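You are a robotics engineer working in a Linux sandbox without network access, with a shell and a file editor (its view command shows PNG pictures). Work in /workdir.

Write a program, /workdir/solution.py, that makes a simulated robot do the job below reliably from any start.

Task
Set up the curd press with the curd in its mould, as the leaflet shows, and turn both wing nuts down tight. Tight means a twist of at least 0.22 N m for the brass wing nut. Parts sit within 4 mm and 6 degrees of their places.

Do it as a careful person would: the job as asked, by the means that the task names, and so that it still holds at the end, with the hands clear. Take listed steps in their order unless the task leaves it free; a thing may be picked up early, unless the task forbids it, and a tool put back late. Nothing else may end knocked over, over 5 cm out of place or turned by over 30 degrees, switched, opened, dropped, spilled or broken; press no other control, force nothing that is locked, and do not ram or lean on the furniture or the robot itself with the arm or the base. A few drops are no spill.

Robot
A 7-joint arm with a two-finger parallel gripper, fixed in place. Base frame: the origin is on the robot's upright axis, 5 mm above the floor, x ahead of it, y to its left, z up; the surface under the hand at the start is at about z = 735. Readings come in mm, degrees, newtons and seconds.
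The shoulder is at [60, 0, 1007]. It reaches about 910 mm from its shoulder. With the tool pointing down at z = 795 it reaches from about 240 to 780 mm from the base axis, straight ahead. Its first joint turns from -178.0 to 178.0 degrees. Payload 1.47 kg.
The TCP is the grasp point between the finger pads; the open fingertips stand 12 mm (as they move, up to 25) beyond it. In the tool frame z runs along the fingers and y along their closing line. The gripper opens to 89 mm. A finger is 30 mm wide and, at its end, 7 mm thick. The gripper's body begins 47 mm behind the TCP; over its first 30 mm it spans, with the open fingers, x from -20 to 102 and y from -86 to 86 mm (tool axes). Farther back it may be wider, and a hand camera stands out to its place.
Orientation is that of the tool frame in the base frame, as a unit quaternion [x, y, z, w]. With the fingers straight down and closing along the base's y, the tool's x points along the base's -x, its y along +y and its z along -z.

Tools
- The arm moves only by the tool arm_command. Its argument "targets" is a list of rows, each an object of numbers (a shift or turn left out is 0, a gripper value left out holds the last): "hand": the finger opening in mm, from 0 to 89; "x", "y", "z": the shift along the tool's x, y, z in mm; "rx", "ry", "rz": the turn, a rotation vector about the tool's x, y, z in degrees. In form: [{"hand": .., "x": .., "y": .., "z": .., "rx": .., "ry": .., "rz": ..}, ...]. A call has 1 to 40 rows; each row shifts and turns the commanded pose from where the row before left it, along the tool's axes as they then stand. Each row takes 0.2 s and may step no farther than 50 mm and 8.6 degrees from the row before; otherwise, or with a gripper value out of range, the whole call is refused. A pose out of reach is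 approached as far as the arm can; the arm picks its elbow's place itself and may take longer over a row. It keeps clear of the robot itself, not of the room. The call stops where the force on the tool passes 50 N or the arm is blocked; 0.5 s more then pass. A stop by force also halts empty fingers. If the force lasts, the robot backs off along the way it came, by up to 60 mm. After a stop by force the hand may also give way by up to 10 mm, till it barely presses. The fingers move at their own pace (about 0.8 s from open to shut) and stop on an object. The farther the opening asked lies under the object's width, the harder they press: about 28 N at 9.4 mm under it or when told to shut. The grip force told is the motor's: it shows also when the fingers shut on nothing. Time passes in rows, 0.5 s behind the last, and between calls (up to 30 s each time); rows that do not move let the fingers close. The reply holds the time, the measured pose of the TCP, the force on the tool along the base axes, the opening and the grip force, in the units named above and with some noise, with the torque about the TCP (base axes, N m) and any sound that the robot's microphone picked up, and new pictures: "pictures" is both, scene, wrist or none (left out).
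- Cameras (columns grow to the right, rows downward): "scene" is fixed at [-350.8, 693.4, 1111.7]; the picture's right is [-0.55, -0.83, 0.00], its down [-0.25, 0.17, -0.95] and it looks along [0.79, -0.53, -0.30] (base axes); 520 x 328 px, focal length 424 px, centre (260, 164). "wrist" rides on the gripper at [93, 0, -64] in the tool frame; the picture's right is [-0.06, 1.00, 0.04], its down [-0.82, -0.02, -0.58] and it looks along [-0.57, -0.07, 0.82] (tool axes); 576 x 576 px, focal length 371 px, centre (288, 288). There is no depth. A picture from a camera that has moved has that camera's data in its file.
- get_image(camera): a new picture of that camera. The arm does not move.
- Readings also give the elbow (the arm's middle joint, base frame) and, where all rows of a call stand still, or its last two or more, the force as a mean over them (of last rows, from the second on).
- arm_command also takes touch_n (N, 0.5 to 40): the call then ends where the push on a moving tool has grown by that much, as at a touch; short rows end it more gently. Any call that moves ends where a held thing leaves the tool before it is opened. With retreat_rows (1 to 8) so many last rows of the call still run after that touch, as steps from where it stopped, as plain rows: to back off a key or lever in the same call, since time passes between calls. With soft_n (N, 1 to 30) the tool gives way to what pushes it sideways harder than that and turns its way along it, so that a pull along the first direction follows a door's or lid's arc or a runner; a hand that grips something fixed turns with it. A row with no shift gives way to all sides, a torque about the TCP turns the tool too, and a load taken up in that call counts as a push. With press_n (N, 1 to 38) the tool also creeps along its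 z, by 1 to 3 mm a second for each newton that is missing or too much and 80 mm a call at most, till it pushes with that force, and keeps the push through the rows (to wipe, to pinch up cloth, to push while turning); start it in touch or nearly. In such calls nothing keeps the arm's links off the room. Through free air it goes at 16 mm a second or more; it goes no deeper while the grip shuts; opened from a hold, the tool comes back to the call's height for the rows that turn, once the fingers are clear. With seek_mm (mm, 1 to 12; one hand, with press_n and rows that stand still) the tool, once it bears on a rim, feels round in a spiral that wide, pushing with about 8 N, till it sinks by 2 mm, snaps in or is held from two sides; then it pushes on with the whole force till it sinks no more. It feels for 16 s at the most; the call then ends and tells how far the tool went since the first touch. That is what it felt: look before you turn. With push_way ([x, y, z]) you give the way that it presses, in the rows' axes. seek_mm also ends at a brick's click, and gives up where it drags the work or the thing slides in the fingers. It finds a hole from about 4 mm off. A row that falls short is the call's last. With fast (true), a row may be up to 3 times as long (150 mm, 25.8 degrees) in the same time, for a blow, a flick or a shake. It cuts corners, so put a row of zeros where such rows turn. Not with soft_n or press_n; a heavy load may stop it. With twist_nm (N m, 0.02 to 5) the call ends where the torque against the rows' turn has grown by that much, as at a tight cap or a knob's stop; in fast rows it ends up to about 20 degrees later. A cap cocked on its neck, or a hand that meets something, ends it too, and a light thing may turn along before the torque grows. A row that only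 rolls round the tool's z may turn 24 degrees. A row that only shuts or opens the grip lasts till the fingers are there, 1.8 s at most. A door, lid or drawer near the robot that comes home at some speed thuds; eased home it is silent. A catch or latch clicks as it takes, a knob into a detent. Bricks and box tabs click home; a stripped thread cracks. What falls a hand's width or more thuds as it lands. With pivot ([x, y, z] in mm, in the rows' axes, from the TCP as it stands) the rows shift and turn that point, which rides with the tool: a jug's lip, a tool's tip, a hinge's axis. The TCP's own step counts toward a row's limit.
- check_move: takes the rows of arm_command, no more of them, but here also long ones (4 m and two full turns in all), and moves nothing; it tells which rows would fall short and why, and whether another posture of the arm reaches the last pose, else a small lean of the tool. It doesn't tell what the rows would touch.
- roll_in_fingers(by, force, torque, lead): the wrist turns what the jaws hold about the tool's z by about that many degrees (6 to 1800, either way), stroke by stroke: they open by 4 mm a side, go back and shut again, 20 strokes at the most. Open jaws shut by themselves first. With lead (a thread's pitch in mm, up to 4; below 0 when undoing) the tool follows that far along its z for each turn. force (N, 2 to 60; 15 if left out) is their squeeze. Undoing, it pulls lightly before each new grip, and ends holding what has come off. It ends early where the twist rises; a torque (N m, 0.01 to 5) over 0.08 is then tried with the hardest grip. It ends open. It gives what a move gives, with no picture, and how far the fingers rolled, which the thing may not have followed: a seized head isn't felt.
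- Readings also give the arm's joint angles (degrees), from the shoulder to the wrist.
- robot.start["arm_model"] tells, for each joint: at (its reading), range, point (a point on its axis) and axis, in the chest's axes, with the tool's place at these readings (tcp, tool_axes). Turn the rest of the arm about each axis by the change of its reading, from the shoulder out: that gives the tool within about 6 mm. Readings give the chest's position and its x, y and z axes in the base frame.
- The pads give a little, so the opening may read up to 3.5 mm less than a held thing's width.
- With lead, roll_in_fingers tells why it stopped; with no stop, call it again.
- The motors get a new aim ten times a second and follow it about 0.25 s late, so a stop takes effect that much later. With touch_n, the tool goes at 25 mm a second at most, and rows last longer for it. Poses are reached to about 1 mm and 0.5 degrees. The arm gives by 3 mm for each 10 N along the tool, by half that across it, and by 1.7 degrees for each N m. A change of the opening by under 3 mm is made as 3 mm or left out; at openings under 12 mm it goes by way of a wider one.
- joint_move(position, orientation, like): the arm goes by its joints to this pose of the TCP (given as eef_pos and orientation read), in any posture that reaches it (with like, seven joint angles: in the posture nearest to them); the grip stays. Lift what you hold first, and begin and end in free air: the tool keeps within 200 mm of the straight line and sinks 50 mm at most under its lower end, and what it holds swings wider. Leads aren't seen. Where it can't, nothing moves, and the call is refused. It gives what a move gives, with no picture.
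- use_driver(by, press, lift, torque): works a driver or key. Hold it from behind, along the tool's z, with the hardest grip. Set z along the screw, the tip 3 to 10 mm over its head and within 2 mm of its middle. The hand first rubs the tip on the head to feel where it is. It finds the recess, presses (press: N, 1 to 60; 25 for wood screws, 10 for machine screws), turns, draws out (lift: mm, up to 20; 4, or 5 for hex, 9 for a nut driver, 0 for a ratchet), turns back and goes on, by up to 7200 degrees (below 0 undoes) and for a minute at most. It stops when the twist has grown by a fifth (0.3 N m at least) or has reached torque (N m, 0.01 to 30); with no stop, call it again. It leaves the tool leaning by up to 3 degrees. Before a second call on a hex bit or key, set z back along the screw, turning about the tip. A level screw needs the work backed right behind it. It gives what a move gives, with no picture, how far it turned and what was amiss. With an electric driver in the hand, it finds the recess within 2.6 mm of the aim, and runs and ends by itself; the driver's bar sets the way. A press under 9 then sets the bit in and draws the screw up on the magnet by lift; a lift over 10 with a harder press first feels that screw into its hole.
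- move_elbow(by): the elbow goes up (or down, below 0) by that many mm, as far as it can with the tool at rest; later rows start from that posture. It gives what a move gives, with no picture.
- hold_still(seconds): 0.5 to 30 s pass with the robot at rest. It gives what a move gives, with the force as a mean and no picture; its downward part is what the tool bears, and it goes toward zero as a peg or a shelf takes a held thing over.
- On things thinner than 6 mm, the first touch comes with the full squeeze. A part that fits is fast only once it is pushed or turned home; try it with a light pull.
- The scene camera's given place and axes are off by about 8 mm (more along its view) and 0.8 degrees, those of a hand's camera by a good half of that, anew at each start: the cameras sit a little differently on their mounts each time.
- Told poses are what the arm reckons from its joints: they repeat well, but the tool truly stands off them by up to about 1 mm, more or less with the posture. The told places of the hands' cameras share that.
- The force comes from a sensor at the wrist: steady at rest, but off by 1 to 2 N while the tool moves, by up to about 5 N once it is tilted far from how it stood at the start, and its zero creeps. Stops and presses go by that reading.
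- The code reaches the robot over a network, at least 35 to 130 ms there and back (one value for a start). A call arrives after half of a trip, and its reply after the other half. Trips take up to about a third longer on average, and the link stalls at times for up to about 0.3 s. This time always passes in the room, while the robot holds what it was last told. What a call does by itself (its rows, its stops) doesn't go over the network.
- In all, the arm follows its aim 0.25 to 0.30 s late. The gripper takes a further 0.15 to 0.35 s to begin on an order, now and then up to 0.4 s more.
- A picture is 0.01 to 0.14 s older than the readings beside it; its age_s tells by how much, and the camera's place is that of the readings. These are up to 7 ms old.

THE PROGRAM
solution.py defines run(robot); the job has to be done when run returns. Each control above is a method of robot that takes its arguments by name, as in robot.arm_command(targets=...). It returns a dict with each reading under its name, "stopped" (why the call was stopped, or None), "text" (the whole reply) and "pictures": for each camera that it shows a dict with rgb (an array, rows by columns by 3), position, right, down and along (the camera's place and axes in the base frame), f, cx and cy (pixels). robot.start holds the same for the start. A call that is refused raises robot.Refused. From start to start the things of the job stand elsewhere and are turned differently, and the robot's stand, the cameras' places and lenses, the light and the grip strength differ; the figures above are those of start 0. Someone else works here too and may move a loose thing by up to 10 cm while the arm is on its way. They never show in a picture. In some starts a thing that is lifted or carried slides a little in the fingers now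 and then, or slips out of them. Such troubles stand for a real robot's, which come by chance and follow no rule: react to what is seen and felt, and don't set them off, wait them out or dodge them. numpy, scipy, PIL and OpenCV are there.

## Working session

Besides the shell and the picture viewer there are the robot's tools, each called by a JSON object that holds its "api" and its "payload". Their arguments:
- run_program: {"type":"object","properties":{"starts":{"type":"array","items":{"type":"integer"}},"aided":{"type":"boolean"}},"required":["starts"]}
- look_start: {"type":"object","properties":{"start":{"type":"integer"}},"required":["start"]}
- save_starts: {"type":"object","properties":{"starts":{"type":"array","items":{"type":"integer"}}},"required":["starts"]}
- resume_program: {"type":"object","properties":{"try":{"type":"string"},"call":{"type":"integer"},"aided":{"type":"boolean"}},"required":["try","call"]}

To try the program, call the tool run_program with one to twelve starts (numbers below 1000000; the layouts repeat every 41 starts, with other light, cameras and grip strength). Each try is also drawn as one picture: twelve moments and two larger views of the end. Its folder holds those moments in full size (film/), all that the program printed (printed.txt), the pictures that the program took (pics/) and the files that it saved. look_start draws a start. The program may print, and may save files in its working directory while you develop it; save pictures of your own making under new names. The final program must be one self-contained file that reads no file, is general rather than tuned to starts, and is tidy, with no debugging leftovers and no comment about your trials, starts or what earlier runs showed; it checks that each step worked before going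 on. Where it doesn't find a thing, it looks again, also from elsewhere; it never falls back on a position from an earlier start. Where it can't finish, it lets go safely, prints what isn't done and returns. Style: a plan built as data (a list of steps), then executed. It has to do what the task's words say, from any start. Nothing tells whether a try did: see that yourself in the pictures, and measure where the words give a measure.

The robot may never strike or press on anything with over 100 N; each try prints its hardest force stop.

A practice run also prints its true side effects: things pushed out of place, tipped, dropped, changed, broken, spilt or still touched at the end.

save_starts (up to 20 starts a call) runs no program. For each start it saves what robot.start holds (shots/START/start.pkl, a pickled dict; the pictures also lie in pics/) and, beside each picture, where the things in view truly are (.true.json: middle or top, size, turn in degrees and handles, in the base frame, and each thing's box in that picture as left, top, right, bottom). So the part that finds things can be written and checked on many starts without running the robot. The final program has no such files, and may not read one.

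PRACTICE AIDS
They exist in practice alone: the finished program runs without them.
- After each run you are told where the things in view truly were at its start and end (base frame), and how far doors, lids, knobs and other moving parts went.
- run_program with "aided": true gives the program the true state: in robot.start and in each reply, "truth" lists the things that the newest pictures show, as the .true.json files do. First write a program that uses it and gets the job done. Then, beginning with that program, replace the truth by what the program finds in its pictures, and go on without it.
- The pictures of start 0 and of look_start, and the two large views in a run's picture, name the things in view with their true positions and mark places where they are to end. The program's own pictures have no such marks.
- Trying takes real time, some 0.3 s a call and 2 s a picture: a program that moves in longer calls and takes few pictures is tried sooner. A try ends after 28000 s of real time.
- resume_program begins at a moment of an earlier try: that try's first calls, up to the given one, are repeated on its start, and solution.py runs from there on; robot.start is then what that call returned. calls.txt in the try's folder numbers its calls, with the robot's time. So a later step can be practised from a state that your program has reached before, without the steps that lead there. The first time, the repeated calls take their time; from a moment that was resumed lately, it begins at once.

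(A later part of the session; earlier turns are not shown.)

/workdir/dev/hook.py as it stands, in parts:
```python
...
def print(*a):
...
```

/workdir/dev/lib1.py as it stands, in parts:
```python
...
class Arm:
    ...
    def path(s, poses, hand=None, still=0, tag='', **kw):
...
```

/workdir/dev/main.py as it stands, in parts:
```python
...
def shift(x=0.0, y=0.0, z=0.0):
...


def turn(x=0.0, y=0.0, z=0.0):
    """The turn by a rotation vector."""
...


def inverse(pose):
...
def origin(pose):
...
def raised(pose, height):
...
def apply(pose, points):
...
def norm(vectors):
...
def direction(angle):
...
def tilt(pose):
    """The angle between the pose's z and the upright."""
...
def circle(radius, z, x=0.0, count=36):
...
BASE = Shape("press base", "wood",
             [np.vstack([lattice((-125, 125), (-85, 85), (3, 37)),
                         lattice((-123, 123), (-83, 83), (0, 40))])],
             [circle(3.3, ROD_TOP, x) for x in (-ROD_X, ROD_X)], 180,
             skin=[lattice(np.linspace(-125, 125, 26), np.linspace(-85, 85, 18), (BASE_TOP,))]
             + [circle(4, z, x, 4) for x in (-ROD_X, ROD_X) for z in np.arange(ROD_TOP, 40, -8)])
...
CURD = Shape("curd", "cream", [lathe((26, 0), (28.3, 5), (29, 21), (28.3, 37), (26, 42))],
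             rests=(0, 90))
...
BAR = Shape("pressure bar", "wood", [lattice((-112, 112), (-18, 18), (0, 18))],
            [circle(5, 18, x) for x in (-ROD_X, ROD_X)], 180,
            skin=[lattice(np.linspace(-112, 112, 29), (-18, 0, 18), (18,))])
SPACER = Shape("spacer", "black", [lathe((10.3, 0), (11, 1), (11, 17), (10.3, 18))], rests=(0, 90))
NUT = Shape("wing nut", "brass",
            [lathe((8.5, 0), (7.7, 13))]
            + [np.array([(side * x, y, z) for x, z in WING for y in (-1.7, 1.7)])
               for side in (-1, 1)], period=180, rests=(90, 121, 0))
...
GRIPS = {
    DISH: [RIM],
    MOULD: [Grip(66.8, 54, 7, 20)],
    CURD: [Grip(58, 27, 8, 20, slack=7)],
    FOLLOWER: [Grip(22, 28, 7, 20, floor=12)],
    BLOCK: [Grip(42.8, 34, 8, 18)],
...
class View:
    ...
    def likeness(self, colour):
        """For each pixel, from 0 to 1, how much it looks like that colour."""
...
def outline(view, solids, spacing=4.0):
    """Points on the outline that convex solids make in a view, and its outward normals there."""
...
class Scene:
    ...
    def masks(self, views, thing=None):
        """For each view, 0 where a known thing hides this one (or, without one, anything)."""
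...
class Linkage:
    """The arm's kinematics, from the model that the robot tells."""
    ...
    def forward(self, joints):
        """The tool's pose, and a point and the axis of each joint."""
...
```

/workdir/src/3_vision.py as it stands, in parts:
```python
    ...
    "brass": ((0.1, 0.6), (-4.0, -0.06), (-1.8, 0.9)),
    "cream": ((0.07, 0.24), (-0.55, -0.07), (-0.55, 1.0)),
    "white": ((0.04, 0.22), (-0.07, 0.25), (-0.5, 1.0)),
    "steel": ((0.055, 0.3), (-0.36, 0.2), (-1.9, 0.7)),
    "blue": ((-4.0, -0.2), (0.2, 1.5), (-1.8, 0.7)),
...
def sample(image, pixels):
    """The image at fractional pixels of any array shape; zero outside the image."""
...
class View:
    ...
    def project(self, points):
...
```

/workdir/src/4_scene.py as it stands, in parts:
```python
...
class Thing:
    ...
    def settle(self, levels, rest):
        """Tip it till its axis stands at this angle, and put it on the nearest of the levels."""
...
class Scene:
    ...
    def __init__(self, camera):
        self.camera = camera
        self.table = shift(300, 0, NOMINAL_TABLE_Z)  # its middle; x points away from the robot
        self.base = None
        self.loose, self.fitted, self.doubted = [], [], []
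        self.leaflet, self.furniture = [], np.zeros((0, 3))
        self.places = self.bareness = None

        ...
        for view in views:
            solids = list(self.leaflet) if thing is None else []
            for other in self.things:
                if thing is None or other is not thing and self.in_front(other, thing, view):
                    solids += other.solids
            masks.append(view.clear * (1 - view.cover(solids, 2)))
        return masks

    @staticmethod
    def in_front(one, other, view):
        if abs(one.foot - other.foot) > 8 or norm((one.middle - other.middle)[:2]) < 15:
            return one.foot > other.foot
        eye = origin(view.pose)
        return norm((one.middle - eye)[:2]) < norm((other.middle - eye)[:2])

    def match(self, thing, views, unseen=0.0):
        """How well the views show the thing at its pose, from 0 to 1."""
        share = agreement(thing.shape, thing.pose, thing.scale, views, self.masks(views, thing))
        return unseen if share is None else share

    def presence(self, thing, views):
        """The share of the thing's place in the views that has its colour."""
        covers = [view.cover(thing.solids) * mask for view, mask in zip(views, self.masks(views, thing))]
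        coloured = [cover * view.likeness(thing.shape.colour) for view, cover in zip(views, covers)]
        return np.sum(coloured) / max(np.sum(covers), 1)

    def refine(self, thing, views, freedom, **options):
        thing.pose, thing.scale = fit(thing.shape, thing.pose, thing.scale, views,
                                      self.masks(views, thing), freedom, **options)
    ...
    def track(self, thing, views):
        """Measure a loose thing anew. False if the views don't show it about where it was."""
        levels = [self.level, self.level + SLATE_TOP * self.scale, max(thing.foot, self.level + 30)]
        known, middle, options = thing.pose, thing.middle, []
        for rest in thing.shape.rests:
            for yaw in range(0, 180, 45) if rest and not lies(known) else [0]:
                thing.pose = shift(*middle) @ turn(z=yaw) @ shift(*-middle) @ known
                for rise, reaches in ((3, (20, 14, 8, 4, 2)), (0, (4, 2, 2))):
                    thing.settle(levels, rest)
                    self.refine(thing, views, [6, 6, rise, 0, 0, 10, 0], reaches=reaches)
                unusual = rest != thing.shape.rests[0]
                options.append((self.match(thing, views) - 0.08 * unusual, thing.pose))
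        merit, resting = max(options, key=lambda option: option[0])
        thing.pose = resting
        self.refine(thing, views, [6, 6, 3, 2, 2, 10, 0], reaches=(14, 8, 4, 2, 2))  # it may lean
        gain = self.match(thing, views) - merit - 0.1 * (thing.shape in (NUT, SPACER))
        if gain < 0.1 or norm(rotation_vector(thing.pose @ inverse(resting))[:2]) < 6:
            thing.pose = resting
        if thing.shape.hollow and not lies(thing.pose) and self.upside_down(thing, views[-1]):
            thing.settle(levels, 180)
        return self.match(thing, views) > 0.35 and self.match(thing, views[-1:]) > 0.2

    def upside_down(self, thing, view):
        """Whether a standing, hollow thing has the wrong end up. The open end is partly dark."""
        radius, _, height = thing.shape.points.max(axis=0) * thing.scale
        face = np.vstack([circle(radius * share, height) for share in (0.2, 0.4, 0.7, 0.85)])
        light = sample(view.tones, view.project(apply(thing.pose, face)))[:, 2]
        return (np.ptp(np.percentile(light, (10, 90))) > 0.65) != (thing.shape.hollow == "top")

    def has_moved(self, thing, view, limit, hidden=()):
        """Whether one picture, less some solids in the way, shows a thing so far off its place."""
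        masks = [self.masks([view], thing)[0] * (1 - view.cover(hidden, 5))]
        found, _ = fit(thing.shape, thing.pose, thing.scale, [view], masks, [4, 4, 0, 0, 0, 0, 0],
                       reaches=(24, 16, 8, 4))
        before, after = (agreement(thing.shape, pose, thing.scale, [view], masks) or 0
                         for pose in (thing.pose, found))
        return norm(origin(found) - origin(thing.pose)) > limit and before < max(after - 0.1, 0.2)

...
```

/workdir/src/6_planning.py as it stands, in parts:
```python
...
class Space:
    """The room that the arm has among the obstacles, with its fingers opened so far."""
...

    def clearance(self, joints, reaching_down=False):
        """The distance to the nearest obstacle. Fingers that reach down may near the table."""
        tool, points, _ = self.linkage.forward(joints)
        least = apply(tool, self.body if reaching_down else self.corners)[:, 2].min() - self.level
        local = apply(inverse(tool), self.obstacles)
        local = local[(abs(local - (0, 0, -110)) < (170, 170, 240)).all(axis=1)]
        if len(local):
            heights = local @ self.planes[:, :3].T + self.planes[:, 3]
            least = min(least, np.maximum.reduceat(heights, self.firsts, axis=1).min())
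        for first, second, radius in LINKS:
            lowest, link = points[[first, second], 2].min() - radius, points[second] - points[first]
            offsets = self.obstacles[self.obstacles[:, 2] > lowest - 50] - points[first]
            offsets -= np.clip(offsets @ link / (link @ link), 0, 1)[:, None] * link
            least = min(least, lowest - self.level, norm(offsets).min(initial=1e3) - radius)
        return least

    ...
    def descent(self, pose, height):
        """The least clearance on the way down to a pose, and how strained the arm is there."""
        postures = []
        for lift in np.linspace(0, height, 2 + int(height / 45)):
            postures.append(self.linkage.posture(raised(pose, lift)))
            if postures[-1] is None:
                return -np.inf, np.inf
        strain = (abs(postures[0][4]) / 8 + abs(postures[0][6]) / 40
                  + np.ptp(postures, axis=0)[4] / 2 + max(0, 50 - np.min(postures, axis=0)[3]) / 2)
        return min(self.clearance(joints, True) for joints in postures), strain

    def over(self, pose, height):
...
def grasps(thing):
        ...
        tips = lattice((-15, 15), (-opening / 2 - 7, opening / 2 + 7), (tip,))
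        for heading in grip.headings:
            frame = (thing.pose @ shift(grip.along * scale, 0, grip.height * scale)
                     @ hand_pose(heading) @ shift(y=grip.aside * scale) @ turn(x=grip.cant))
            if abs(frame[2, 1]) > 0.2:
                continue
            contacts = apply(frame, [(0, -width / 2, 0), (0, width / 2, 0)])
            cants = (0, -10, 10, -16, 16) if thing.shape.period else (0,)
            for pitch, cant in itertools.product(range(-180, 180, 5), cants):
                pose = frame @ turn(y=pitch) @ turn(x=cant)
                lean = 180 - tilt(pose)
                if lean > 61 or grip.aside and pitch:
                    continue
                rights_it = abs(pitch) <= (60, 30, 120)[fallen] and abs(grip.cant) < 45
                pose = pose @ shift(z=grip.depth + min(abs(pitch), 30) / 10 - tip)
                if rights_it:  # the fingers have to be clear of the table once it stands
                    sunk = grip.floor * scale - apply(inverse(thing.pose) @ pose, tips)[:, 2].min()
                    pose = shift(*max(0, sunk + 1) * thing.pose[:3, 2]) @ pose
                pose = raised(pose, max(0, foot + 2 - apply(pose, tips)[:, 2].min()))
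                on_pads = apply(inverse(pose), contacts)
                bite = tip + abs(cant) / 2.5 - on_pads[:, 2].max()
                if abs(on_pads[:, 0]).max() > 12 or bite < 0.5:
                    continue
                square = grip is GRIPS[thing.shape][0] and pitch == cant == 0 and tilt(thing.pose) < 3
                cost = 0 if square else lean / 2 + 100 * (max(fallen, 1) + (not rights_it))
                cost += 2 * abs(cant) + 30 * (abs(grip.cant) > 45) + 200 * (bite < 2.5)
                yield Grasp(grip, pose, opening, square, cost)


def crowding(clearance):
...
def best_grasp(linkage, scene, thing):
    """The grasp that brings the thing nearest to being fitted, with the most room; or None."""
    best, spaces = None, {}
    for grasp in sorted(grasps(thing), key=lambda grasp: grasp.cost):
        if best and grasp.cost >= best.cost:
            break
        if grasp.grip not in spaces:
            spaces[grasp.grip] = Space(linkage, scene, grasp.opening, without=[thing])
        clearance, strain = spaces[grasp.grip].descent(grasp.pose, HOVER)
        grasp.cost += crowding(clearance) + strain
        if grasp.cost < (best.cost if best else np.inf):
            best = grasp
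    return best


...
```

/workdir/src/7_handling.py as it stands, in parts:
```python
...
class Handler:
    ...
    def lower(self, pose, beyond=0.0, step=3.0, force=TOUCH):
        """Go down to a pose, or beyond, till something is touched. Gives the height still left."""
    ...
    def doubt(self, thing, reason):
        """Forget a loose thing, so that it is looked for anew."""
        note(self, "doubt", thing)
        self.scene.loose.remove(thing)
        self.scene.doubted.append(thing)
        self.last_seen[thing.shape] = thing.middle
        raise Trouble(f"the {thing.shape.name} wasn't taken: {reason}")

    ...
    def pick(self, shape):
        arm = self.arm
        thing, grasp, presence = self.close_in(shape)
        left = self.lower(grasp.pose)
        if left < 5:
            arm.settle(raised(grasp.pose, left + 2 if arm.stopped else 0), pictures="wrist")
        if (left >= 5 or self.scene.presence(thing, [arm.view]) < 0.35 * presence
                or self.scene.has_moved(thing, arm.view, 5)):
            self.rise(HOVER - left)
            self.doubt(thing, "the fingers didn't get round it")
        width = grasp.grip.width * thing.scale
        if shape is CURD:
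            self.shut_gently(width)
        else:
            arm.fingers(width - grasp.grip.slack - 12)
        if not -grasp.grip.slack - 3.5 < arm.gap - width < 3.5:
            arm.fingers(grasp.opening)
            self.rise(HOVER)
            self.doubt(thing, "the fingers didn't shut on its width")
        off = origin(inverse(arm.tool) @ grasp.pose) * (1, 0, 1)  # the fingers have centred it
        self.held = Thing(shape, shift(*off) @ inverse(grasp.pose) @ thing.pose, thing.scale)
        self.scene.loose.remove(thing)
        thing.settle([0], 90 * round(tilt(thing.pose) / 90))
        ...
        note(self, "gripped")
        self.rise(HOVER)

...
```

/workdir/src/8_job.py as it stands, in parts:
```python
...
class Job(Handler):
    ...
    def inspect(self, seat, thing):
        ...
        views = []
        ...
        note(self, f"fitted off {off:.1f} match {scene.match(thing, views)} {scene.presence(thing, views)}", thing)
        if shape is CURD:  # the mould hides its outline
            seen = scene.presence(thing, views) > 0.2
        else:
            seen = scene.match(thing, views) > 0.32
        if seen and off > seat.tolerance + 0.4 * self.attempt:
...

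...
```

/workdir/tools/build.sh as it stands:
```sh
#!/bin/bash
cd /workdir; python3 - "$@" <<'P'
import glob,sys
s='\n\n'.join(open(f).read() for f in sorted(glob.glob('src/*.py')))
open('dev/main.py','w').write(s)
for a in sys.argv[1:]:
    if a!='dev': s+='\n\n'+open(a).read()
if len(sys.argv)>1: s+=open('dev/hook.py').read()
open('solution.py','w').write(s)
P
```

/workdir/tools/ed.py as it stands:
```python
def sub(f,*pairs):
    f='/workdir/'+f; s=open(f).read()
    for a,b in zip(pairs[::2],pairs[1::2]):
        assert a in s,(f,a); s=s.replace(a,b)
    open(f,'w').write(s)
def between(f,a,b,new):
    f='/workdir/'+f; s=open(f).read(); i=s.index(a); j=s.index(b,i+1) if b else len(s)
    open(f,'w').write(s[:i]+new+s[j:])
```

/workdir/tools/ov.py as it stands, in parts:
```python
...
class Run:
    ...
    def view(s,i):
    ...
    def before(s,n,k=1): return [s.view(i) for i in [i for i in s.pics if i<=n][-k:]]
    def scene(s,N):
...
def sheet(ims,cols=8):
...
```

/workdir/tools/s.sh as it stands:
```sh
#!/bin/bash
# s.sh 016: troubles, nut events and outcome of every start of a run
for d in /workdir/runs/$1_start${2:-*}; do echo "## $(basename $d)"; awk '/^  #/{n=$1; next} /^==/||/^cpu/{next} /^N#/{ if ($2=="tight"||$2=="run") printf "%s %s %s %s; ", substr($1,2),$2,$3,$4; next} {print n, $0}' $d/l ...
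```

```bash
cd /workdir && cp -r src bak/src_023 && python3 - <<'P'
import sys; sys.path.insert(0,'tools')
from ed import *
sub('src/3_vision.py',
'''    "cream": ((0.07, 0.24), (-0.55, -0.07), (-0.55, 1.0)),
    "white": ((0.04, 0.22), (-0.07, 0.25), (-0.5, 1.0)),
    "steel": ((0.055, 0.3), (-0.36, 0.2), (-1.9, 0.7)),''',
'''    "cream": ((0.06, 0.3), (-0.5, 0.04), (-0.55, 1.0)),
    "white": ((0.035, 0.25), (-0.14, 0.25), (-0.55, 1.0)),
    "steel": ((0.055, 0.32), (-0.36, 0.2), (-1.9, 0.7)),''')
between('src/4_scene.py','    def upside_down','    def has_moved','''    @staticmethod
    def top_light(thing, view, rings):
        """How much brighter than the table a round thing's top is, at some shares of its radius."""
        radius, _, height = thing.shape.points.max(axis=0) * thing.scale
        face = apply(thing.pose, np.vstack([circle(radius * share, height) for share in rings]))
        return (sample(view.tones, view.project(face)) - view.table_tone)[:, 2]

    def upside_down(self, thing, view):
        """Whether a standing, hollow thing has the wrong end up. The open end is partly dark."""
        light = self.top_light(thing, view, (0.2, 0.4, 0.7, 0.85))
        return (np.ptp(np.percentile(light, (10, 90))) > 0.65) != (thing.shape.hollow == "top")

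''')
sub('src/4_scene.py',
'''        self.loose, self.fitted, self.doubted = [], [], []
''','''        self.loose, self.fitted = [], []
        self.doubted, self.missed = [], []  # things that weren't taken, and tool poses that failed
''')
sub('src/8_job.py',
'''        if shape is CURD:  # the mould hides its outline
            seen = scene.presence(thing, views) > 0.2
''','''        if shape is CURD:  # its outline is hidden, but an empty mould is dark inside
            seen = np.median([scene.top_light(thing, view, (0.2, 0.5)) for view in views]) > -0.68
''')
between('src/6_planning.py','    def clearance(self','        for first, second, radius','''    def round_hand(self, tool):
        """The distance from the hand to the nearest obstacle."""
        local = apply(inverse(tool), self.obstacles)
        local = local[(abs(local - (0, 0, -110)) < (170, 170, 240)).all(axis=1)]
        heights = local @ self.planes[:, :3].T + self.planes[:, 3]
        return np.maximum.reduceat(heights, self.firsts, axis=1).min(initial=1e3)

    def clearance(self, joints, reaching_down=False):
        """The same for the whole arm and the table. Fingers that reach down may near the table."""
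        tool, points, _ = self.linkage.forward(joints)
        least = apply(tool, self.body if reaching_down else self.corners)[:, 2].min() - self.level
        least = min(least, self.round_hand(tool))
''')
sub('src/6_planning.py',
'''        return min(self.clearance(joints, True) for joints in postures), strain
''','''        least = min(self.clearance(joints, True) for joints in postures)
        for lift in np.arange(7, height, 7) if 0 < least < 40 else ():
            least = min(least, self.round_hand(raised(pose, lift)))
        return least, strain
''',
'''            for pitch, cant in itertools.product(range(-180, 180, 5), cants):
                pose = frame @ turn(y=pitch) @ turn(x=cant)
                lean = 180 - tilt(pose)
                if lean > 61 or grip.aside and pitch:
                    continue
''','''            offsets = (0, -8, 8) if thing.shape in (NUT, SPACER) else (0,)
            pitches = [pitch for pitch in ((0,) if grip.aside else range(-180, 180, 5))
                       if tilt(frame @ turn(y=pitch)) > 115]
            for pitch, cant, offset in itertools.product(pitches, cants, offsets):
                pose = frame @ turn(y=pitch) @ turn(x=cant) @ shift(x=offset)
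                lean = 180 - tilt(pose)
                if lean > 61:
                    continue
''',
'''                square = grip is GRIPS[thing.shape][0] and pitch == cant == 0 and tilt(thing.pose) < 3
''','''                square = (grip is GRIPS[thing.shape][0] and pitch == cant == offset == 0
                          and tilt(thing.pose) < 3)
''',
'''cost += 2 * abs(cant) + 30''','''cost += 2 * abs(cant) + 3 * abs(offset) + 30''',
'''        grasp.cost += crowding(clearance) + strain
''','''        grasp.cost += crowding(clearance) + strain + 80 * sum(
            abs((grasp.pose - pose) * (30, 30, 30, 1)).max() < 6 for pose in scene.missed)
''')
sub('src/7_handling.py',
'''        left = self.lower(grasp.pose)
        if left < 5:''','''        self.scene.missed.append(grasp.pose)  # till it has worked
        left = self.lower(grasp.pose)
        if left < 5:''',
'''        self.scene.loose.remove(thing)
        thing.settle([0]''','''        self.scene.loose.remove(thing)
        self.scene.missed.pop()
        thing.settle([0]''')
P
tools/build.sh dev; cat > /tmp/g.py <<'P'
import sys; sys.path.insert(0,'/workdir/tools')
from ov import *
R=Run('023_start24'); L=Linkage(R.calls[0][2])
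for N in R.notes:
    if N['n']==411:
        S,th=R.scene(N)
        for k in range(4):
            t0=time.time(); g=best_grasp(L,S,th); print(g.grip.width,180-tilt(g.pose),origin(inverse(g.pose)@th.pose),g.cost,Space(L,S,g.opening,without=[th]).descent(g.pose,85),time.time()-t0); S.missed.append(g.pose)
P
python3 /tmp/g.py; (python3 tools/t5.py "range(41)" > /tmp/t5.txt 2>&1 &) ; timeout 560 python3 tools/t6.py '023_*' '016_start22' '016_start16' '017_start3' '017_start9'
```

```text
43.3 0.0 [-8.  0. 33.] 150.45338210287284 (np.float64(9.35469335357444), np.float64(2.108617752886881)) 4.727648496627808
43.3 14.999999999999972 [-3.2 -0.  30.9] 175.91835440710025 (np.float64(6.7534951954579014), np.float64(7.934665319237133)) 7.117737054824829
43.3 25.0 [-1.4  0.  32.1] 191.6852315983569 (np.float64(5.801748467562959), np.float64(11.220200949616057)) 7.517578363418579
43.3 16.0 [-8.  -5.6 34.1] 192.11925131203685 (np.float64(9.081318453203892), np.float64(2.498737426988344)) 7.134487152099609
016_start16 11 nut e1 m0.96 t90; nut e1 m0.93 t90 | #316 nut e1.1 m0.54 t90; #443 nut e0.8 m0.47 t90
016_start22 11 mould e0 m0.53 t0; nut e2 m0.93 t90; nut e1 m0.82 t90 | #97 mould e0.7 m0.52 t0; #357 nut e0.3 m0.53 t90; #489 nut e1.1 m0.49 t90; #505 nut e1.2 m0.53 t90
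017_start3 11 nut e1 m0.99 t90; nut e2 m0.85 t90 | #347 nut e1.8 m0.66 t90; #367 nut e1.7 m0.59 t90
017_start9 11 nut e0 m0.93 t90; nut e1 m0.86 t90 | 
023_start10 11 nut e1 m0.99 t90; nut e1 m0.86 t90 | 
023_start24 11 nut e1 m0.85 t90; nut e0 m0.97 t90 | #411 nut e0.2 m0.45 t0; #444 nut e0.2 m0.45 t0; #477 nut e0.4 m0.44 t0; #510 nut e0.3 m0.43 t0; #543 nut e0.1 m0.44 t0; #576 nut e0.1 m0.39 t0; #609 nut e0.2 m0.40 t0
023_start26 11 nut e1 m0.96 t90; nut e1 m0.90 t90 | 
023_start27 11 nut e1 m0.89 t90; nut e2 m0.84 t90 | #269 nut e2.4 m0.67 t90
023_start5 11 nut e0 m0.92 t90; nut e1 m0.99 t90 | #296 nut e1.6 m0.58 t90; #331 nut e0.5 m0.64 t121; #463 nut e2.0 m0.66 t90
023_start8 11 nut e1 m0.83 t90; nut e1 m0.76 t90 | 
```

```bash
cd /workdir && python3 - <<'P'
import sys; sys.path.insert(0,'tools')
from ov import *
R=Run('016_start22'); ims=[]
for v in R.before(97,2):
    ims+= [v.rgb[::-1,::-1,::-1].copy()]+[cv2.cvtColor(np.uint8(v.likeness(c)*255),cv2.COLOR_GRAY2BGR)[::-1,::-1] for c in ('white','table')]
sheet([cv2.resize(i,(440,440),interpolation=cv2.INTER_AREA) for i in ims],3)
P
cat /tmp/t5.txt
```

```text
0 bar 0; spa 0/8; nut 60; nut 0 60 14s
1 cur 20; nut 60; nut 0 60 14s
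2 cur 5; spa 0/7; nut 0 60; nut e20 60 19s
3 nut 0 60; nut e10 60 21s
4 bar 0/3; nut 60; nut 5 60 12s
5 cur 20; nut 0 60; nut e5 60 19s
6 cur 5; nut 0 60; nut e0 60 21s
7 bar 5; nut 0 60; nut 15 60 19s
8 spa 5; nut 60; nut 60 12s
```

View /workdir/pics/a.png

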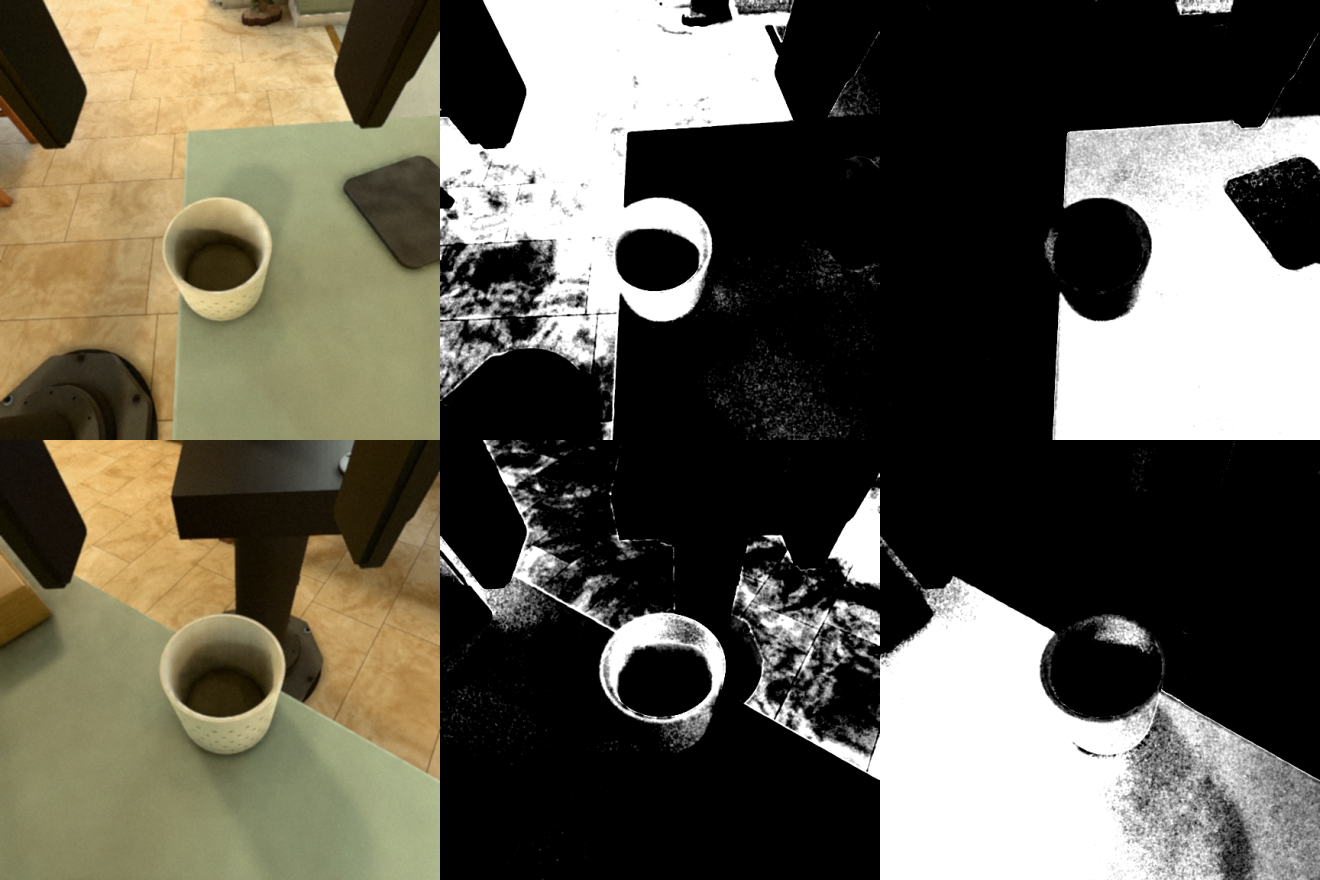

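```bash
cd /workdir && cat > /tmp/e.py <<'P'
import sys; sys.path.insert(0,'/workdir/tools')
from ov import *
import os
def ag(th,views,masks):
    S=[]
    for view, mask in zip(views, masks):
        points, normals = outline(view, th.solids)
        lines = view.project(points)[:, None] + np.array([[-2.0], [3.0]]) * normals[:, None]
        seen = (sample(mask, lines) > 0.99).all(axis=1)
        if seen.sum() > len(seen) * (0.2 if th.shape in (BASE, BAR) else 0.4):
            like = sample(view.likeness(th.shape.colour), lines)[seen]
            t=sample(cv2.GaussianBlur(view.tones,(0,0),.7),lines)[seen]; e=np.clip((norm(t[:,0]-t[:,1])-0.1)/0.15,0,1)
            S.append(np.c_[like[:, 0] * (1 - like[:, 1]), like[:,0]*np.maximum(1-like[:,1],e*(th.shape.colour!='black'))])
    return np.vstack(S).mean(0) if S else np.full(2,np.nan)
A={}; rng=np.random.default_rng(0)
for d in sorted(glob.glob('/workdir/runs/023_*')+glob.glob('/workdir/runs/016_*')+glob.glob('/workdir/runs/017_start1*')):
    R=Run(os.path.basename(d))
    for N in R.notes:
        if N['text'][:6] in('fitted','tracke'):
            S,th=R.scene(N); V=R.before(N['n'],2); M=S.masks(V,th); a=ag(th,V,M)
            th.pose=shift(*12*direction(rng.uniform(0,360)))@th.pose; b=ag(th,V,M)
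            A.setdefault((N['text'][:6],th.shape.name),[]).append(np.r_[a,b])
np.set_printoptions(precision=2)
for k,v in sorted(A.items()): v=np.array(v); print(k,len(v),'true min',np.nanmin(v[:,:2],0),'med',np.nanmedian(v[:,:2],0),'false med',np.nanmedian(v[:,2:],0),'max',np.nanmax(v[:,2:],0))
P
timeout 570 python3 /tmp/e.py; cat /tmp/t5.txt | tail -n +10
```

```text
('fitted', 'curd') 16 true min [0.18 0.25] med [0.25 0.32] false med [0.15 0.23] max [0.22 0.33]
('fitted', 'drip dish') 17 true min [0.85 0.91] med [0.93 1.  ] false med [0.08 0.27] max [0.16 0.33]
('fitted', 'follower') 15 true min [0.61 0.61] med [0.66 0.66] false med [0.08 0.22] max [0.1 0.3]
('fitted', 'mould') 17 true min [0.54 0.7 ] med [0.68 0.79] false med [0.11 0.21] max [0.18 0.33]
('fitted', 'pressure bar') 15 true min [0.4 0.8] med [0.53 0.9 ] false med [0.02 0.07] max [0.16 0.45]
('fitted', 'pusher block') 17 true min [0.55 0.91] med [0.59 0.97] false med [0.06 0.18] max [0.15 0.26]
('fitted', 'spacer') 29 true min [0.49 0.49] med [0.7 0.7] false med [0.06 0.06] max [0.17 0.17]
('fitted', 'wing nut') 17 true min [0.19 0.96] med [0.53 0.98] false med [0.05 0.38] max [0.13 0.65]
('tracke', 'curd') 24 true min [0.55 0.69] med [0.8  0.88] false med [0.07 0.09] max [0.12 0.17]
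('tracke', 'drip dish') 20 true min [0.77 0.87] med [0.93 0.96] false med [0.07 0.24] max [0.12 0.37]
('tracke', 'follower') 17 true min [0.79 0.81] med [0.96 0.96] false med [0.07 0.13] max [0.08 0.17]
('tracke', 'mould') 20 true min [0.54 0.72] med [0.89 0.92] false med [0.06 0.13] max [0.13 0.21]
('tracke', 'pressure bar') 19 true min [0.77 0.77] med [0.96 0.96] false med [0.01 0.01] max [0.62 0.62]
('tracke', 'pusher block') 20 true min [0.63 0.74] med [0.96 0.97] false med [0.07 0.09] max [0.11 0.15]
('tracke', 'spacer') 35 true min [0.67 0.67] med [0.82 0.82] false med [0.04 0.04] max [0.15 0.15]
('tracke', 'wing nut') 90 true min [0.47 0.69] med [0.65 0.91] false med [0.03 0.21] max [0.14 0.44]
9 nut 0 60; nut e10 60 20s
10 bar 10; nut 0 60; nut 0 60 20s
11 cur 10; blo 35; nut 0 60; nut 0 60 21s
12 nut 0 60; nut 5 60 23s
```

```bash
cd /workdir && python3 - <<'P'
import sys; sys.path.insert(0,'tools')
from ed import *
sub('src/8_job.py','scene.match(thing, views) > 0.32','scene.match(thing, views) > 0.28')
sub('src/4_scene.py','return self.match(thing, views) > 0.35 and','return self.match(thing, views) > 0.32 and')
P
sleep 420; tail -n +14 /tmp/t5.txt; pgrep -f t5.py
```

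```text
13 nut 0 60; nut 0 60 22s
14 cur 10; blo 20; spa 40; nut 0 60; nut e10 60 61s
15 bar 25; nut 60; nut 0 60 21s
16 nut 0 60; nut 20 60 18s
17 fol 15; blo 10; nut 0 60; nut 10/8 60 22s
18 spa 0/5; nut 60; nut 0 60 12s
19 nut 0 60; nut 0 60 19s
20 bar 0/3; nut 0 60; nut 0 60 24s
21 cur 15; nut 0 60; nut 10 60 20s
22 cur 40; blo 20; bar 0; nut 15 60; nut 5/6 60 28s
23 nut 0 60; nut 0 60 17s
24 bar 0/6; nut 0 60; nut e5/6 60 24s
25 blo 15; nut 60; nut 0 60 13s
26 spa 20; nut 5 60; nut e30 60 28s
27 spa 10; spa 20; nut 0 60; nut 0 60 33s
28 cur 5; bar 0; spa 0/6; nut 0 60; nut 0 60 23s
29 cur 30; fol 10; nut 0 60; nut 0 60 25s
30 nut 0 60; nut 20 60 21s
7526
```

```bash
cd /workdir && sleep 200; tail -n +32 /tmp/t5.txt; tools/build.sh dev
```

```text
31 cur 20; nut 0 60; nut 10 60 18s
32 nut 5 60; nut 0 60 19s
33 nut 0 60 12s
34 blo 10; bar 0; spa 0/4; nut 0 60 15s
35 cur 15; spa 0/7; nut 0 60; nut ec29 60 24s
36 nut 0 60; nut 0 60 17s
37 nut 20 60; nut 5/8 60 20s
38 nut 60; nut e5 60 15s
39 nut 0 60; nut 5/8 60 20s
40 bar 0/9; nut 0 60; nut 45/9 60 25s
```

{"api": "run_program", "payload": {"starts": [24,26,28,29,30,31,32,33], "aided": true}}

```text
start 24: the program ran to its end; ended at 888 s after 405 calls; force stops 0; side effects: none; picture: runs/024_start24/film.png
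truly, at the start (base frame, mm): curd press base middle [385.0, 274.0, 833.0], turned -150.0 degrees; steel drip dish middle [215.0, 391.0, 743.0], turned -46.0 degrees; white mould middle [149.0, 536.0, 765.0], turned 106.0 degrees; round curd middle [222.0, 652.0, 753.0], turned -171.0 degrees; blue follower disc middle [109.0, 629.0, 751.0], turned -28.0 degrees; wooden pusher block middle [550.0, 101.0, 755.0], turned -23.0 degrees; pressure bar middle [632.0, 47.0, 741.0], turned 31.0 degrees; black spacer middle [512.0, -80.0, 741.0], turned -106.0 degrees; black spacer middle [666.0, 2.0, 741.0], turned 13.0 degrees; brass wing nut middle [452.0, 174.0, 740.0], turned 89.0 degrees; brass wing nut middle [585.0, -87.0, 740.0], turned 51.0 degrees; leaflet middle [600.0, 428.0, 872.0], turned -58.0 degrees
truly, at the end (base frame, mm): curd press base middle [385.0, 274.0, 833.0], turned -150.0 degrees; steel drip dish middle [385.0, 273.0, 782.0], turned -113.0 degrees; white mould middle [384.0, 274.0, 808.0], turned 89.0 degrees; blue follower disc middle [385.0, 274.0, 840.0], turned -49.0 degrees; wooden pusher block middle [385.0, 274.0, 856.0], turned 99.0 degrees; pressure bar middle [385.0, 274.0, 888.0], turned 30.0 degrees; black spacer middle [551.0, 247.0, 743.0], turned -51.0 degrees; black spacer middle [312.0, 231.0, 906.0], turned 58.0 degrees; brass wing nut middle [452.0, 174.0, 740.0], turned 89.0 degrees; brass wing nut middle [585.0, -87.0, 740.0], turned 51.0 degrees; leaflet middle [600.0, 428.0, 872.0], turned -58.0 degrees
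truly, parts that move: pod machine lid turns from 0 (shut) to 95 (open) degrees: -0 at the start, -0 to -0 on the way, -0 at the end

start 26: the program ran to its end; ended at 1454 s after 560 calls; force stops 0; side effects: none; picture: runs/024_start26/film.png
truly, at the start (base frame, mm): curd press base middle [413.0, 312.0, 843.0], turned -19.0 degrees; steel drip dish middle [215.0, 415.0, 758.0], turned -24.0 degrees; white mould middle [67.0, 425.0, 779.0], turned -7.0 degrees; round curd middle [264.0, 540.0, 774.0], turned 69.0 degrees; blue follower disc middle [600.0, 110.0, 766.0], turned 156.0 degrees; wooden pusher block middle [0.0, 457.0, 770.0], turned -174.0 degrees; pressure bar middle [724.0, 228.0, 756.0], turned 30.0 degrees; black spacer middle [705.0, 55.0, 757.0], turned -42.0 degrees; black spacer middle [831.0, 31.0, 757.0], turned -48.0 degrees; brass wing nut middle [873.0, 141.0, 756.0], turned 34.0 degrees; brass wing nut middle [604.0, 266.0, 756.0], turned -144.0 degrees
truly, at the end (base frame, mm): curd press base middle [412.0, 312.0, 843.0], turned -19.0 degrees; steel drip dish middle [414.0, 311.0, 795.0], turned 170.0 degrees; white mould middle [413.0, 311.0, 819.0], turned -127.0 degrees; blue follower disc middle [413.0, 311.0, 849.0], turned 158.0 degrees; wooden pusher block middle [413.0, 311.0, 864.0], turned 109.0 degrees; pressure bar middle [413.0, 311.0, 894.0], turned -19.0 degrees; black spacer middle [488.0, 284.0, 911.0], turned -24.0 degrees; black spacer middle [338.0, 337.0, 910.0], turned -170.0 degrees; brass wing nut middle [338.0, 338.0, 930.0], turned -102.0 degrees; brass wing nut middle [487.0, 285.0, 930.0], turned -49.0 degrees; leaflet middle [582.0, 547.0, 875.0], turned -33.0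 degrees
truly, parts that move: baking counter top first drawer slides from 0 (shut) to 435 (open) mm: 0 at the start, 0 to 0 on the way, 0 at the end; baking counter second first drawer slides from 0 (shut) to 435 (open) mm: 0 at the start, 0 to 0 on the way, 0 at the end

start 28: the program ran to its end; ended at 1786 s after 655 calls; force stops 0; side effects: none; picture: runs/024_start28/film.png
truly, at the start (base frame, mm): curd press base middle [579.0, 88.0, 849.0], turned -86.0 degrees; steel drip dish middle [450.0, 284.0, 756.0], turned 90.0 degrees; white mould middle [377.0, 413.0, 778.0], turned -56.0 degrees; round curd middle [620.0, 442.0, 772.0], turned -101.0 degrees; blue follower disc middle [416.0, 577.0, 764.0], turned -20.0 degrees; wooden pusher block middle [562.0, -274.0, 768.0], turned 144.0 degrees; pressure bar middle [750.0, -252.0, 754.0], turned -52.0 degrees; black spacer middle [469.0, -28.0, 754.0], turned -126.0 degrees; black spacer middle [535.0, -220.0, 754.0], turned 116.0 degrees; brass wing nut middle [620.0, -125.0, 753.0], turned -57.0 degrees; brass wing nut middle [712.0, -94.0, 753.0], turned -165.0 degrees
truly, at the end (base frame, mm): curd press base middle [578.0, 88.0, 849.0], turned -87.0 degrees; steel drip dish middle [577.0, 87.0, 796.0], turned 86.0 degrees; white mould middle [577.0, 88.0, 823.0], turned -45.0 degrees; blue follower disc middle [577.0, 88.0, 856.0], turned -31.0 degrees; wooden pusher block middle [577.0, 88.0, 872.0], turned -124.0 degrees; pressure bar middle [577.0, 87.0, 905.0], turned -87.0 degrees; black spacer middle [573.0, 175.0, 924.0], turned 52.0 degrees; black spacer middle [582.0, 0.0, 924.0], turned 130.0 degrees; brass wing nut middle [573.0, 175.0, 945.0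], turned 22.0 degrees; brass wing nut middle [583.0, 0.0, 945.0], turned -38.0 degrees; leaflet middle [833.0, 142.0, 887.0], turned -78.0 degrees; small slate board middle [591.0, 450.0, 747.0], turned -95.0 degrees

start 29: the program ran to its end; ended at 1532 s after 602 calls; force stops 0; side effects: none; picture: runs/024_start29/film.png
truly, at the start (base frame, mm): curd press base middle [493.0, 270.0, 828.0], turned -59.0 degrees; steel drip dish middle [356.0, 449.0, 744.0], turned 94.0 degrees; white mould middle [217.0, 503.0, 764.0], turned -10.0 degrees; round curd middle [400.0, 754.0, 753.0], turned -32.0 degrees; blue follower disc middle [220.0, 729.0, 751.0], turned -42.0 degrees; wooden pusher block middle [616.0, 136.0, 755.0], turned -21.0 degrees; pressure bar middle [693.0, 104.0, 742.0], turned -146.0 degrees; black spacer middle [726.0, -16.0, 742.0], turned -9.0 degrees; black spacer middle [758.0, 64.0, 742.0], turned -99.0 degrees; brass wing nut middle [558.0, 54.0, 742.0], turned 175.0 degrees; brass wing nut middle [648.0, -12.0, 742.0], turned 142.0 degrees; small slate board middle [361.0, 630.0, 737.0], turned -89.0 degrees; leaflet middle [648.0, 434.0, 867.0], turned -50.0 degrees
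truly, at the end (base frame, mm): curd press base middle [492.0, 269.0, 828.0], turned -59.0 degrees; steel drip dish middle [493.0, 270.0, 781.0], turned -113.0 degrees; white mould middle [493.0, 269.0, 805.0], turned 3.0 degrees; blue follower disc middle [493.0, 268.0, 834.0], turned -31.0 degrees; wooden pusher block middle [493.0, 268.0, 849.0], turned 116.0 degrees; pressure bar middle [493.0, 269.0, 879.0], turned -59.0 degrees; black spacer middle [533.0, 201.0, 896.0], turned -160.0 degrees; black spacer middle [451.0, 336.0, 895.0], turned -63.0 degrees; brass wing nut middle [452.0, 337.0, 915.0], turned -136.0 degrees; brass wing nut middle [533.0, 201.0, 915.0], turned -99.0 degrees; leaflet middle [648.0, 434.0, 867.0], turned -50.0 degrees
truly, parts that move: baking counter top first drawer slides from 0 (shut) to 435 (open) mm: 0 at the start, 0 to 0 on the way, 0 at the end

start 30: the program ran to its end; ended at 1713 s after 632 calls; force stops 0; side effects: none; picture: runs/024_start30/film.png
truly, at the start (base frame, mm): curd press base middle [524.0, 252.0, 844.0], turned -42.0 degrees; steel drip dish middle [326.0, 364.0, 748.0], turned -84.0 degrees; white mould middle [267.0, 486.0, 771.0], turned 33.0 degrees; round curd middle [328.0, 582.0, 765.0], turned -117.0 degrees; blue follower disc middle [759.0, 87.0, 757.0], turned 39.0 degrees; wooden pusher block middle [214.0, 591.0, 761.0], turned 90.0 degrees; pressure bar middle [745.0, -19.0, 746.0], turned 25.0 degrees; black spacer middle [749.0, -162.0, 746.0], turned -155.0 degrees; black spacer middle [688.0, -217.0, 746.0], turned 141.0 degrees; brass wing nut middle [830.0, -89.0, 746.0], turned 68.0 degrees; brass wing nut middle [565.0, -14.0, 746.0],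 turned -178.0 degrees; yellow mug middle [728.0, -431.0, 949.0], turned -136.0 degrees
truly, at the end (base frame, mm): curd press base middle [524.0, 252.0, 844.0], turned -42.0 degrees; steel drip dish middle [524.0, 253.0, 790.0], turned 82.0 degrees; white mould middle [525.0, 252.0, 817.0], turned -48.0 degrees; blue follower disc middle [524.0, 253.0, 851.0], turned 18.0 degrees; wooden pusher block middle [524.0, 253.0, 868.0], turned 16.0 degrees; pressure bar middle [525.0, 253.0, 902.0], turned -42.0 degrees; black spacer middle [591.0, 193.0, 920.0], turned 92.0 degrees; black spacer middle [458.0, 313.0, 921.0], turned 50.0 degrees; brass wing nut middle [458.0, 313.0, 943.0], turned -95.0 degrees; brass wing nut middle [591.0, 192.0, 942.0], turned -36.0 degrees; leaflet middle [779.0, 362.0, 860.0], turned -60.0 degrees; small slate board middle [369.0, 565.0, 740.0], turned -45.0 degrees
truly, parts that move: pod machine lid turns from 0 (shut) to 95 (open) degrees: -0 at the start, -0 to -0 on the way, -0 at the end; baking counter top first drawer slides from 0 (shut) to 435 (open) mm: 0 at the start, 0 to 0 on the way, 0 at the end; baking counter second first drawer slides from 0 (shut) to 435 (open) mm: 0 at the start, 0 to 0 on the way, 0 at the end

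start 31: the program ran to its end; ended at 1240 s after 571 calls; force stops 0; side effects: none; picture: runs/024_start31/film.png
truly, at the start (base frame, mm): curd press base middle [501.0, 346.0, 837.0], turned -59.0 degrees; steel drip dish middle [271.0, 450.0, 748.0], turned -33.0 degrees; white mould middle [421.0, 509.0, 770.0], turned 55.0 degrees; round curd middle [428.0, 682.0, 758.0], turned -96.0 degrees; blue follower disc middle [187.0, 597.0, 756.0], turned -19.0 degrees; wooden pusher block middle [566.0, 154.0, 760.0], turned -9.0 degrees; pressure bar middle [676.0, 165.0, 746.0], turned 153.0 degrees; black spacer middle [724.0, -47.0, 746.0], turned 52.0 degrees; black spacer middle [670.0, 0.0, 746.0], turned -102.0 degrees; brass wing nut middle [756.0, -123.0, 746.0], turned 19.0 degrees; brass wing nut middle [718.0, 221.0, 746.0], turned 88.0 degrees
truly, at the end (base frame, mm): curd press base middle [501.0, 346.0, 837.0], turned -59.0 degrees; steel drip dish middle [502.0, 345.0, 787.0], turned -65.0 degrees; white mould middle [503.0, 344.0, 813.0], turned 18.0 degrees; blue follower disc middle [503.0, 343.0, 844.0], turned -7.0 degrees; wooden pusher block middle [504.0, 343.0, 860.0], turned 14.0 degrees; pressure bar middle [410.0, 427.0, 785.0], turned -83.0 degrees; black spacer middle [724.0, -47.0, 746.0], turned 52.0 degrees; black spacer middle [670.0, 0.0, 746.0], turned -102.0 degrees; brass wing nut middle [756.0, -123.0, 746.0], turned 19.0 degrees; brass wing nut middle [718.0, 221.0, 746.0], turned 88.0 degrees; leaflet middle [751.0, 456.0, 860.0], turned -49.0 degrees; small slate board middle [332.0, 626.0, 740.0], turned -55.0 degrees

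start 32: the program ran to its end; ended at 1361 s after 532 calls; force stops 0; side effects: none; picture: runs/024_start32/film.png
truly, at the start (base frame, mm): curd press base middle [464.0, 251.0, 835.0], turned -21.0 degrees; steel drip dish middle [270.0, 364.0, 748.0], turned -42.0 degrees; white mould middle [108.0, 480.0, 769.0], turned 46.0 degrees; round curd middle [261.0, 644.0, 758.0], turned 124.0 degrees; blue follower disc middle [154.0, 601.0, 756.0], turned -122.0 degrees; wooden pusher block middle [614.0, 104.0, 760.0], turned -6.0 degrees; pressure bar middle [707.0, 136.0, 746.0], turned -54.0 degrees; black spacer middle [608.0, 17.0, 746.0], turned 81.0 degrees; black spacer middle [535.0, 51.0, 746.0], turned 54.0 degrees; brass wing nut middle [718.0, 280.0, 746.0], turned -131.0 degrees; brass wing nut middle [526.0, 346.0, 746.0], turned -17.0 degrees
truly, at the end (base frame, mm): curd press base middle [463.0, 252.0, 835.0], turned -21.0 degrees; steel drip dish middle [462.0, 252.0, 786.0], turned -32.0 degrees; white mould middle [462.0, 252.0, 811.0], turned -26.0 degrees; blue follower disc middle [463.0, 253.0, 841.0], turned 177.0 degrees; wooden pusher block middle [463.0, 253.0, 857.0], turned 10.0 degrees; pressure bar middle [463.0, 252.0, 887.0], turned -21.0 degrees; black spacer middle [540.0, 222.0, 904.0], turned 111.0 degrees; black spacer middle [387.0, 281.0, 905.0], turned 82.0 degrees; brass wing nut middle [539.0, 222.0, 924.0], turned 136.0 degrees; brass wing nut middle [387.0, 281.0, 924.0], turned -154.0 degrees; leaflet middle [574.0, 501.0, 872.0], turned -41.0 degrees
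truly, parts that move: pod machine lid turns from 0 (shut) to 95 (open) degrees: -0 at the start, -0 to -0 on the way, -0 at the end

start 33: the program ran to its end; ended at 1361 s after 538 calls; force stops 0; side effects: none; picture: runs/024_start33/film.png
truly, at the start (base frame, mm): curd press base middle [432.0, -48.0, 848.0], turned -81.0 degrees; steel drip dish middle [346.0, 171.0, 759.0], turned -83.0 degrees; white mould middle [309.0, 333.0, 781.0], turned 8.0 degrees; round curd middle [547.0, 360.0, 769.0], turned 84.0 degrees; blue follower disc middle [478.0, -260.0, 767.0], turned -117.0 degrees; wooden pusher block middle [259.0, 385.0, 771.0], turned 74.0 degrees; pressure bar middle [587.0, -361.0, 757.0], turned 93.0 degrees; black spacer middle [513.0, -373.0, 757.0], turned 17.0 degrees; black spacer middle [557.0, -198.0, 757.0], turned 34.0 degrees; brass wing nut middle [410.0, -304.0, 756.0], turned -171.0 degrees; small slate board middle [440.0, 316.0, 751.0], turned 125.0 degrees; leaflet middle [697.0, 94.0, 880.0], turned -75.0 degrees
truly, at the end (base frame, mm): curd press base middle [432.0, -48.0, 848.0], turned -81.0 degrees; steel drip dish middle [432.0, -48.0, 798.0], turned 104.0 degrees; white mould middle [432.0, -48.0, 823.0], turned -150.0 degrees; blue follower disc middle [432.0, -48.0, 855.0], turned 153.0 degrees; wooden pusher block middle [432.0, -48.0, 870.0], turned -30.0 degrees; pressure bar middle [432.0, -49.0, 902.0], turned 99.0 degrees; black spacer middle [445.0, -131.0, 919.0], turned 21.0 degrees; black spacer middle [419.0, 34.0, 919.0], turned 40.0 degrees; brass wing nut middle [446.0, -131.0, 940.0], turned 86.0 degrees; brass wing nut middle [419.0, 34.0, 940.0], turned 96.0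 degrees; leaflet middle [697.0, 94.0, 880.0], turned -75.0 degrees
```

```bash
cd /workdir; tools/s.sh 024 | cut -c1-200
```

```text
## 024_start24
#214 second spacer: spacer slipped out of fingers
#241 second spacer: spacer wasn't taken: fingers have no way to it
#262 second spacer: spacer wasn't taken: fingers have no way to it
#283 second spacer: spacer wasn't taken: fingers have no way to it
#304 second spacer: spacer wasn't taken: fingers have no way to it
#332 second spacer: spacer wasn't taken: fingers have no way to it
#359 second spacer: spacer wasn't taken: it isn't where it was
#403 second spacer: spacer wasn't taken: fingers have no way to it
#405 Not done: second spacer; first nut; run first nut down; second nut; run second nut down; tighten both nuts evenly
## 024_start26
#372 run 1800 0.03; #389 REFUSED joint_move [517.  441.6 937.5] [47. 28. -1. 86. -5. 59. 40.] it found no way there; nothing moved
#506 run 1980 0.11; #528 tight 2002 0.47; #546 tight 2065 0.43; #555 tight 2010 0.46; #559 DONE
## 024_start28
#403 run 1800 0.0; #527 run 1980 0.06; #546 run 2160 0.0; #565 run 2340 0.05; #584 run 2520 0.06; #614 tight 2676 0.48; #641 tight 2664 0.46; #651 tight 2684 0.47; #655 DONE
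## 024_start29
#237 first spacer: spacer wasn't taken: fingers didn't get round it
#419 run 1800 0.05; #545 run 1980 0.04; #567 tight 2031 0.43; #589 tight 2139 0.45; #598 tight 2039 0.43; #602 DONE
## 024_start30
#376 run 1800 -0.03; #499 run 1980 0.02; #518 run 2160 0.0; #537 run 2340 0.03; #556 run 2520 0.05; #578 tight 2588 0.48; #618 tight 2707 0.43; #628 tight 2596 0.56; #632 DONE
## 024_start31
#95 stand mould in dish: mould sits off its seat
#123 stand mould in dish: mould slipped out of fingers
#266 slide bar over rods: pressure bar didn't come to rest on its seat
#307 slide bar over rods: pressure bar didn't come to rest on its seat
#348 slide bar over rods: pressure bar didn't come to rest on its seat
#389 slide bar over rods: pressure bar didn't come to rest on its seat
#430 slide bar over rods: pressure bar didn't come to rest on its seat
#471 slide bar over rods: pressure bar didn't come to rest on its seat
#512 slide bar over rods: pressure bar didn't come to rest on its seat
#553 slide bar over rods: pressure bar didn't come to rest on its seat
#555 let go: pressure bar slipped out of fingers
#571 Not done: slide bar over rods; first spacer; second spacer; first nut; run first nut down; second nut; run second nut down; tighten both nuts evenly
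## 024_start32
#356 run 1800 0.04; #481 tight 1935 0.46; #509 tight 2003 0.48; #518 tight 1943 0.45; #528 tight 2012 0.49; #532 DONE
## 024_start33
#357 run 1800 0.03; #483 run 1980 0.1; #509 tight 1996 0.63; #524 tight 1997 0.67; #534 tight 2004 0.62; #538 DONE
```

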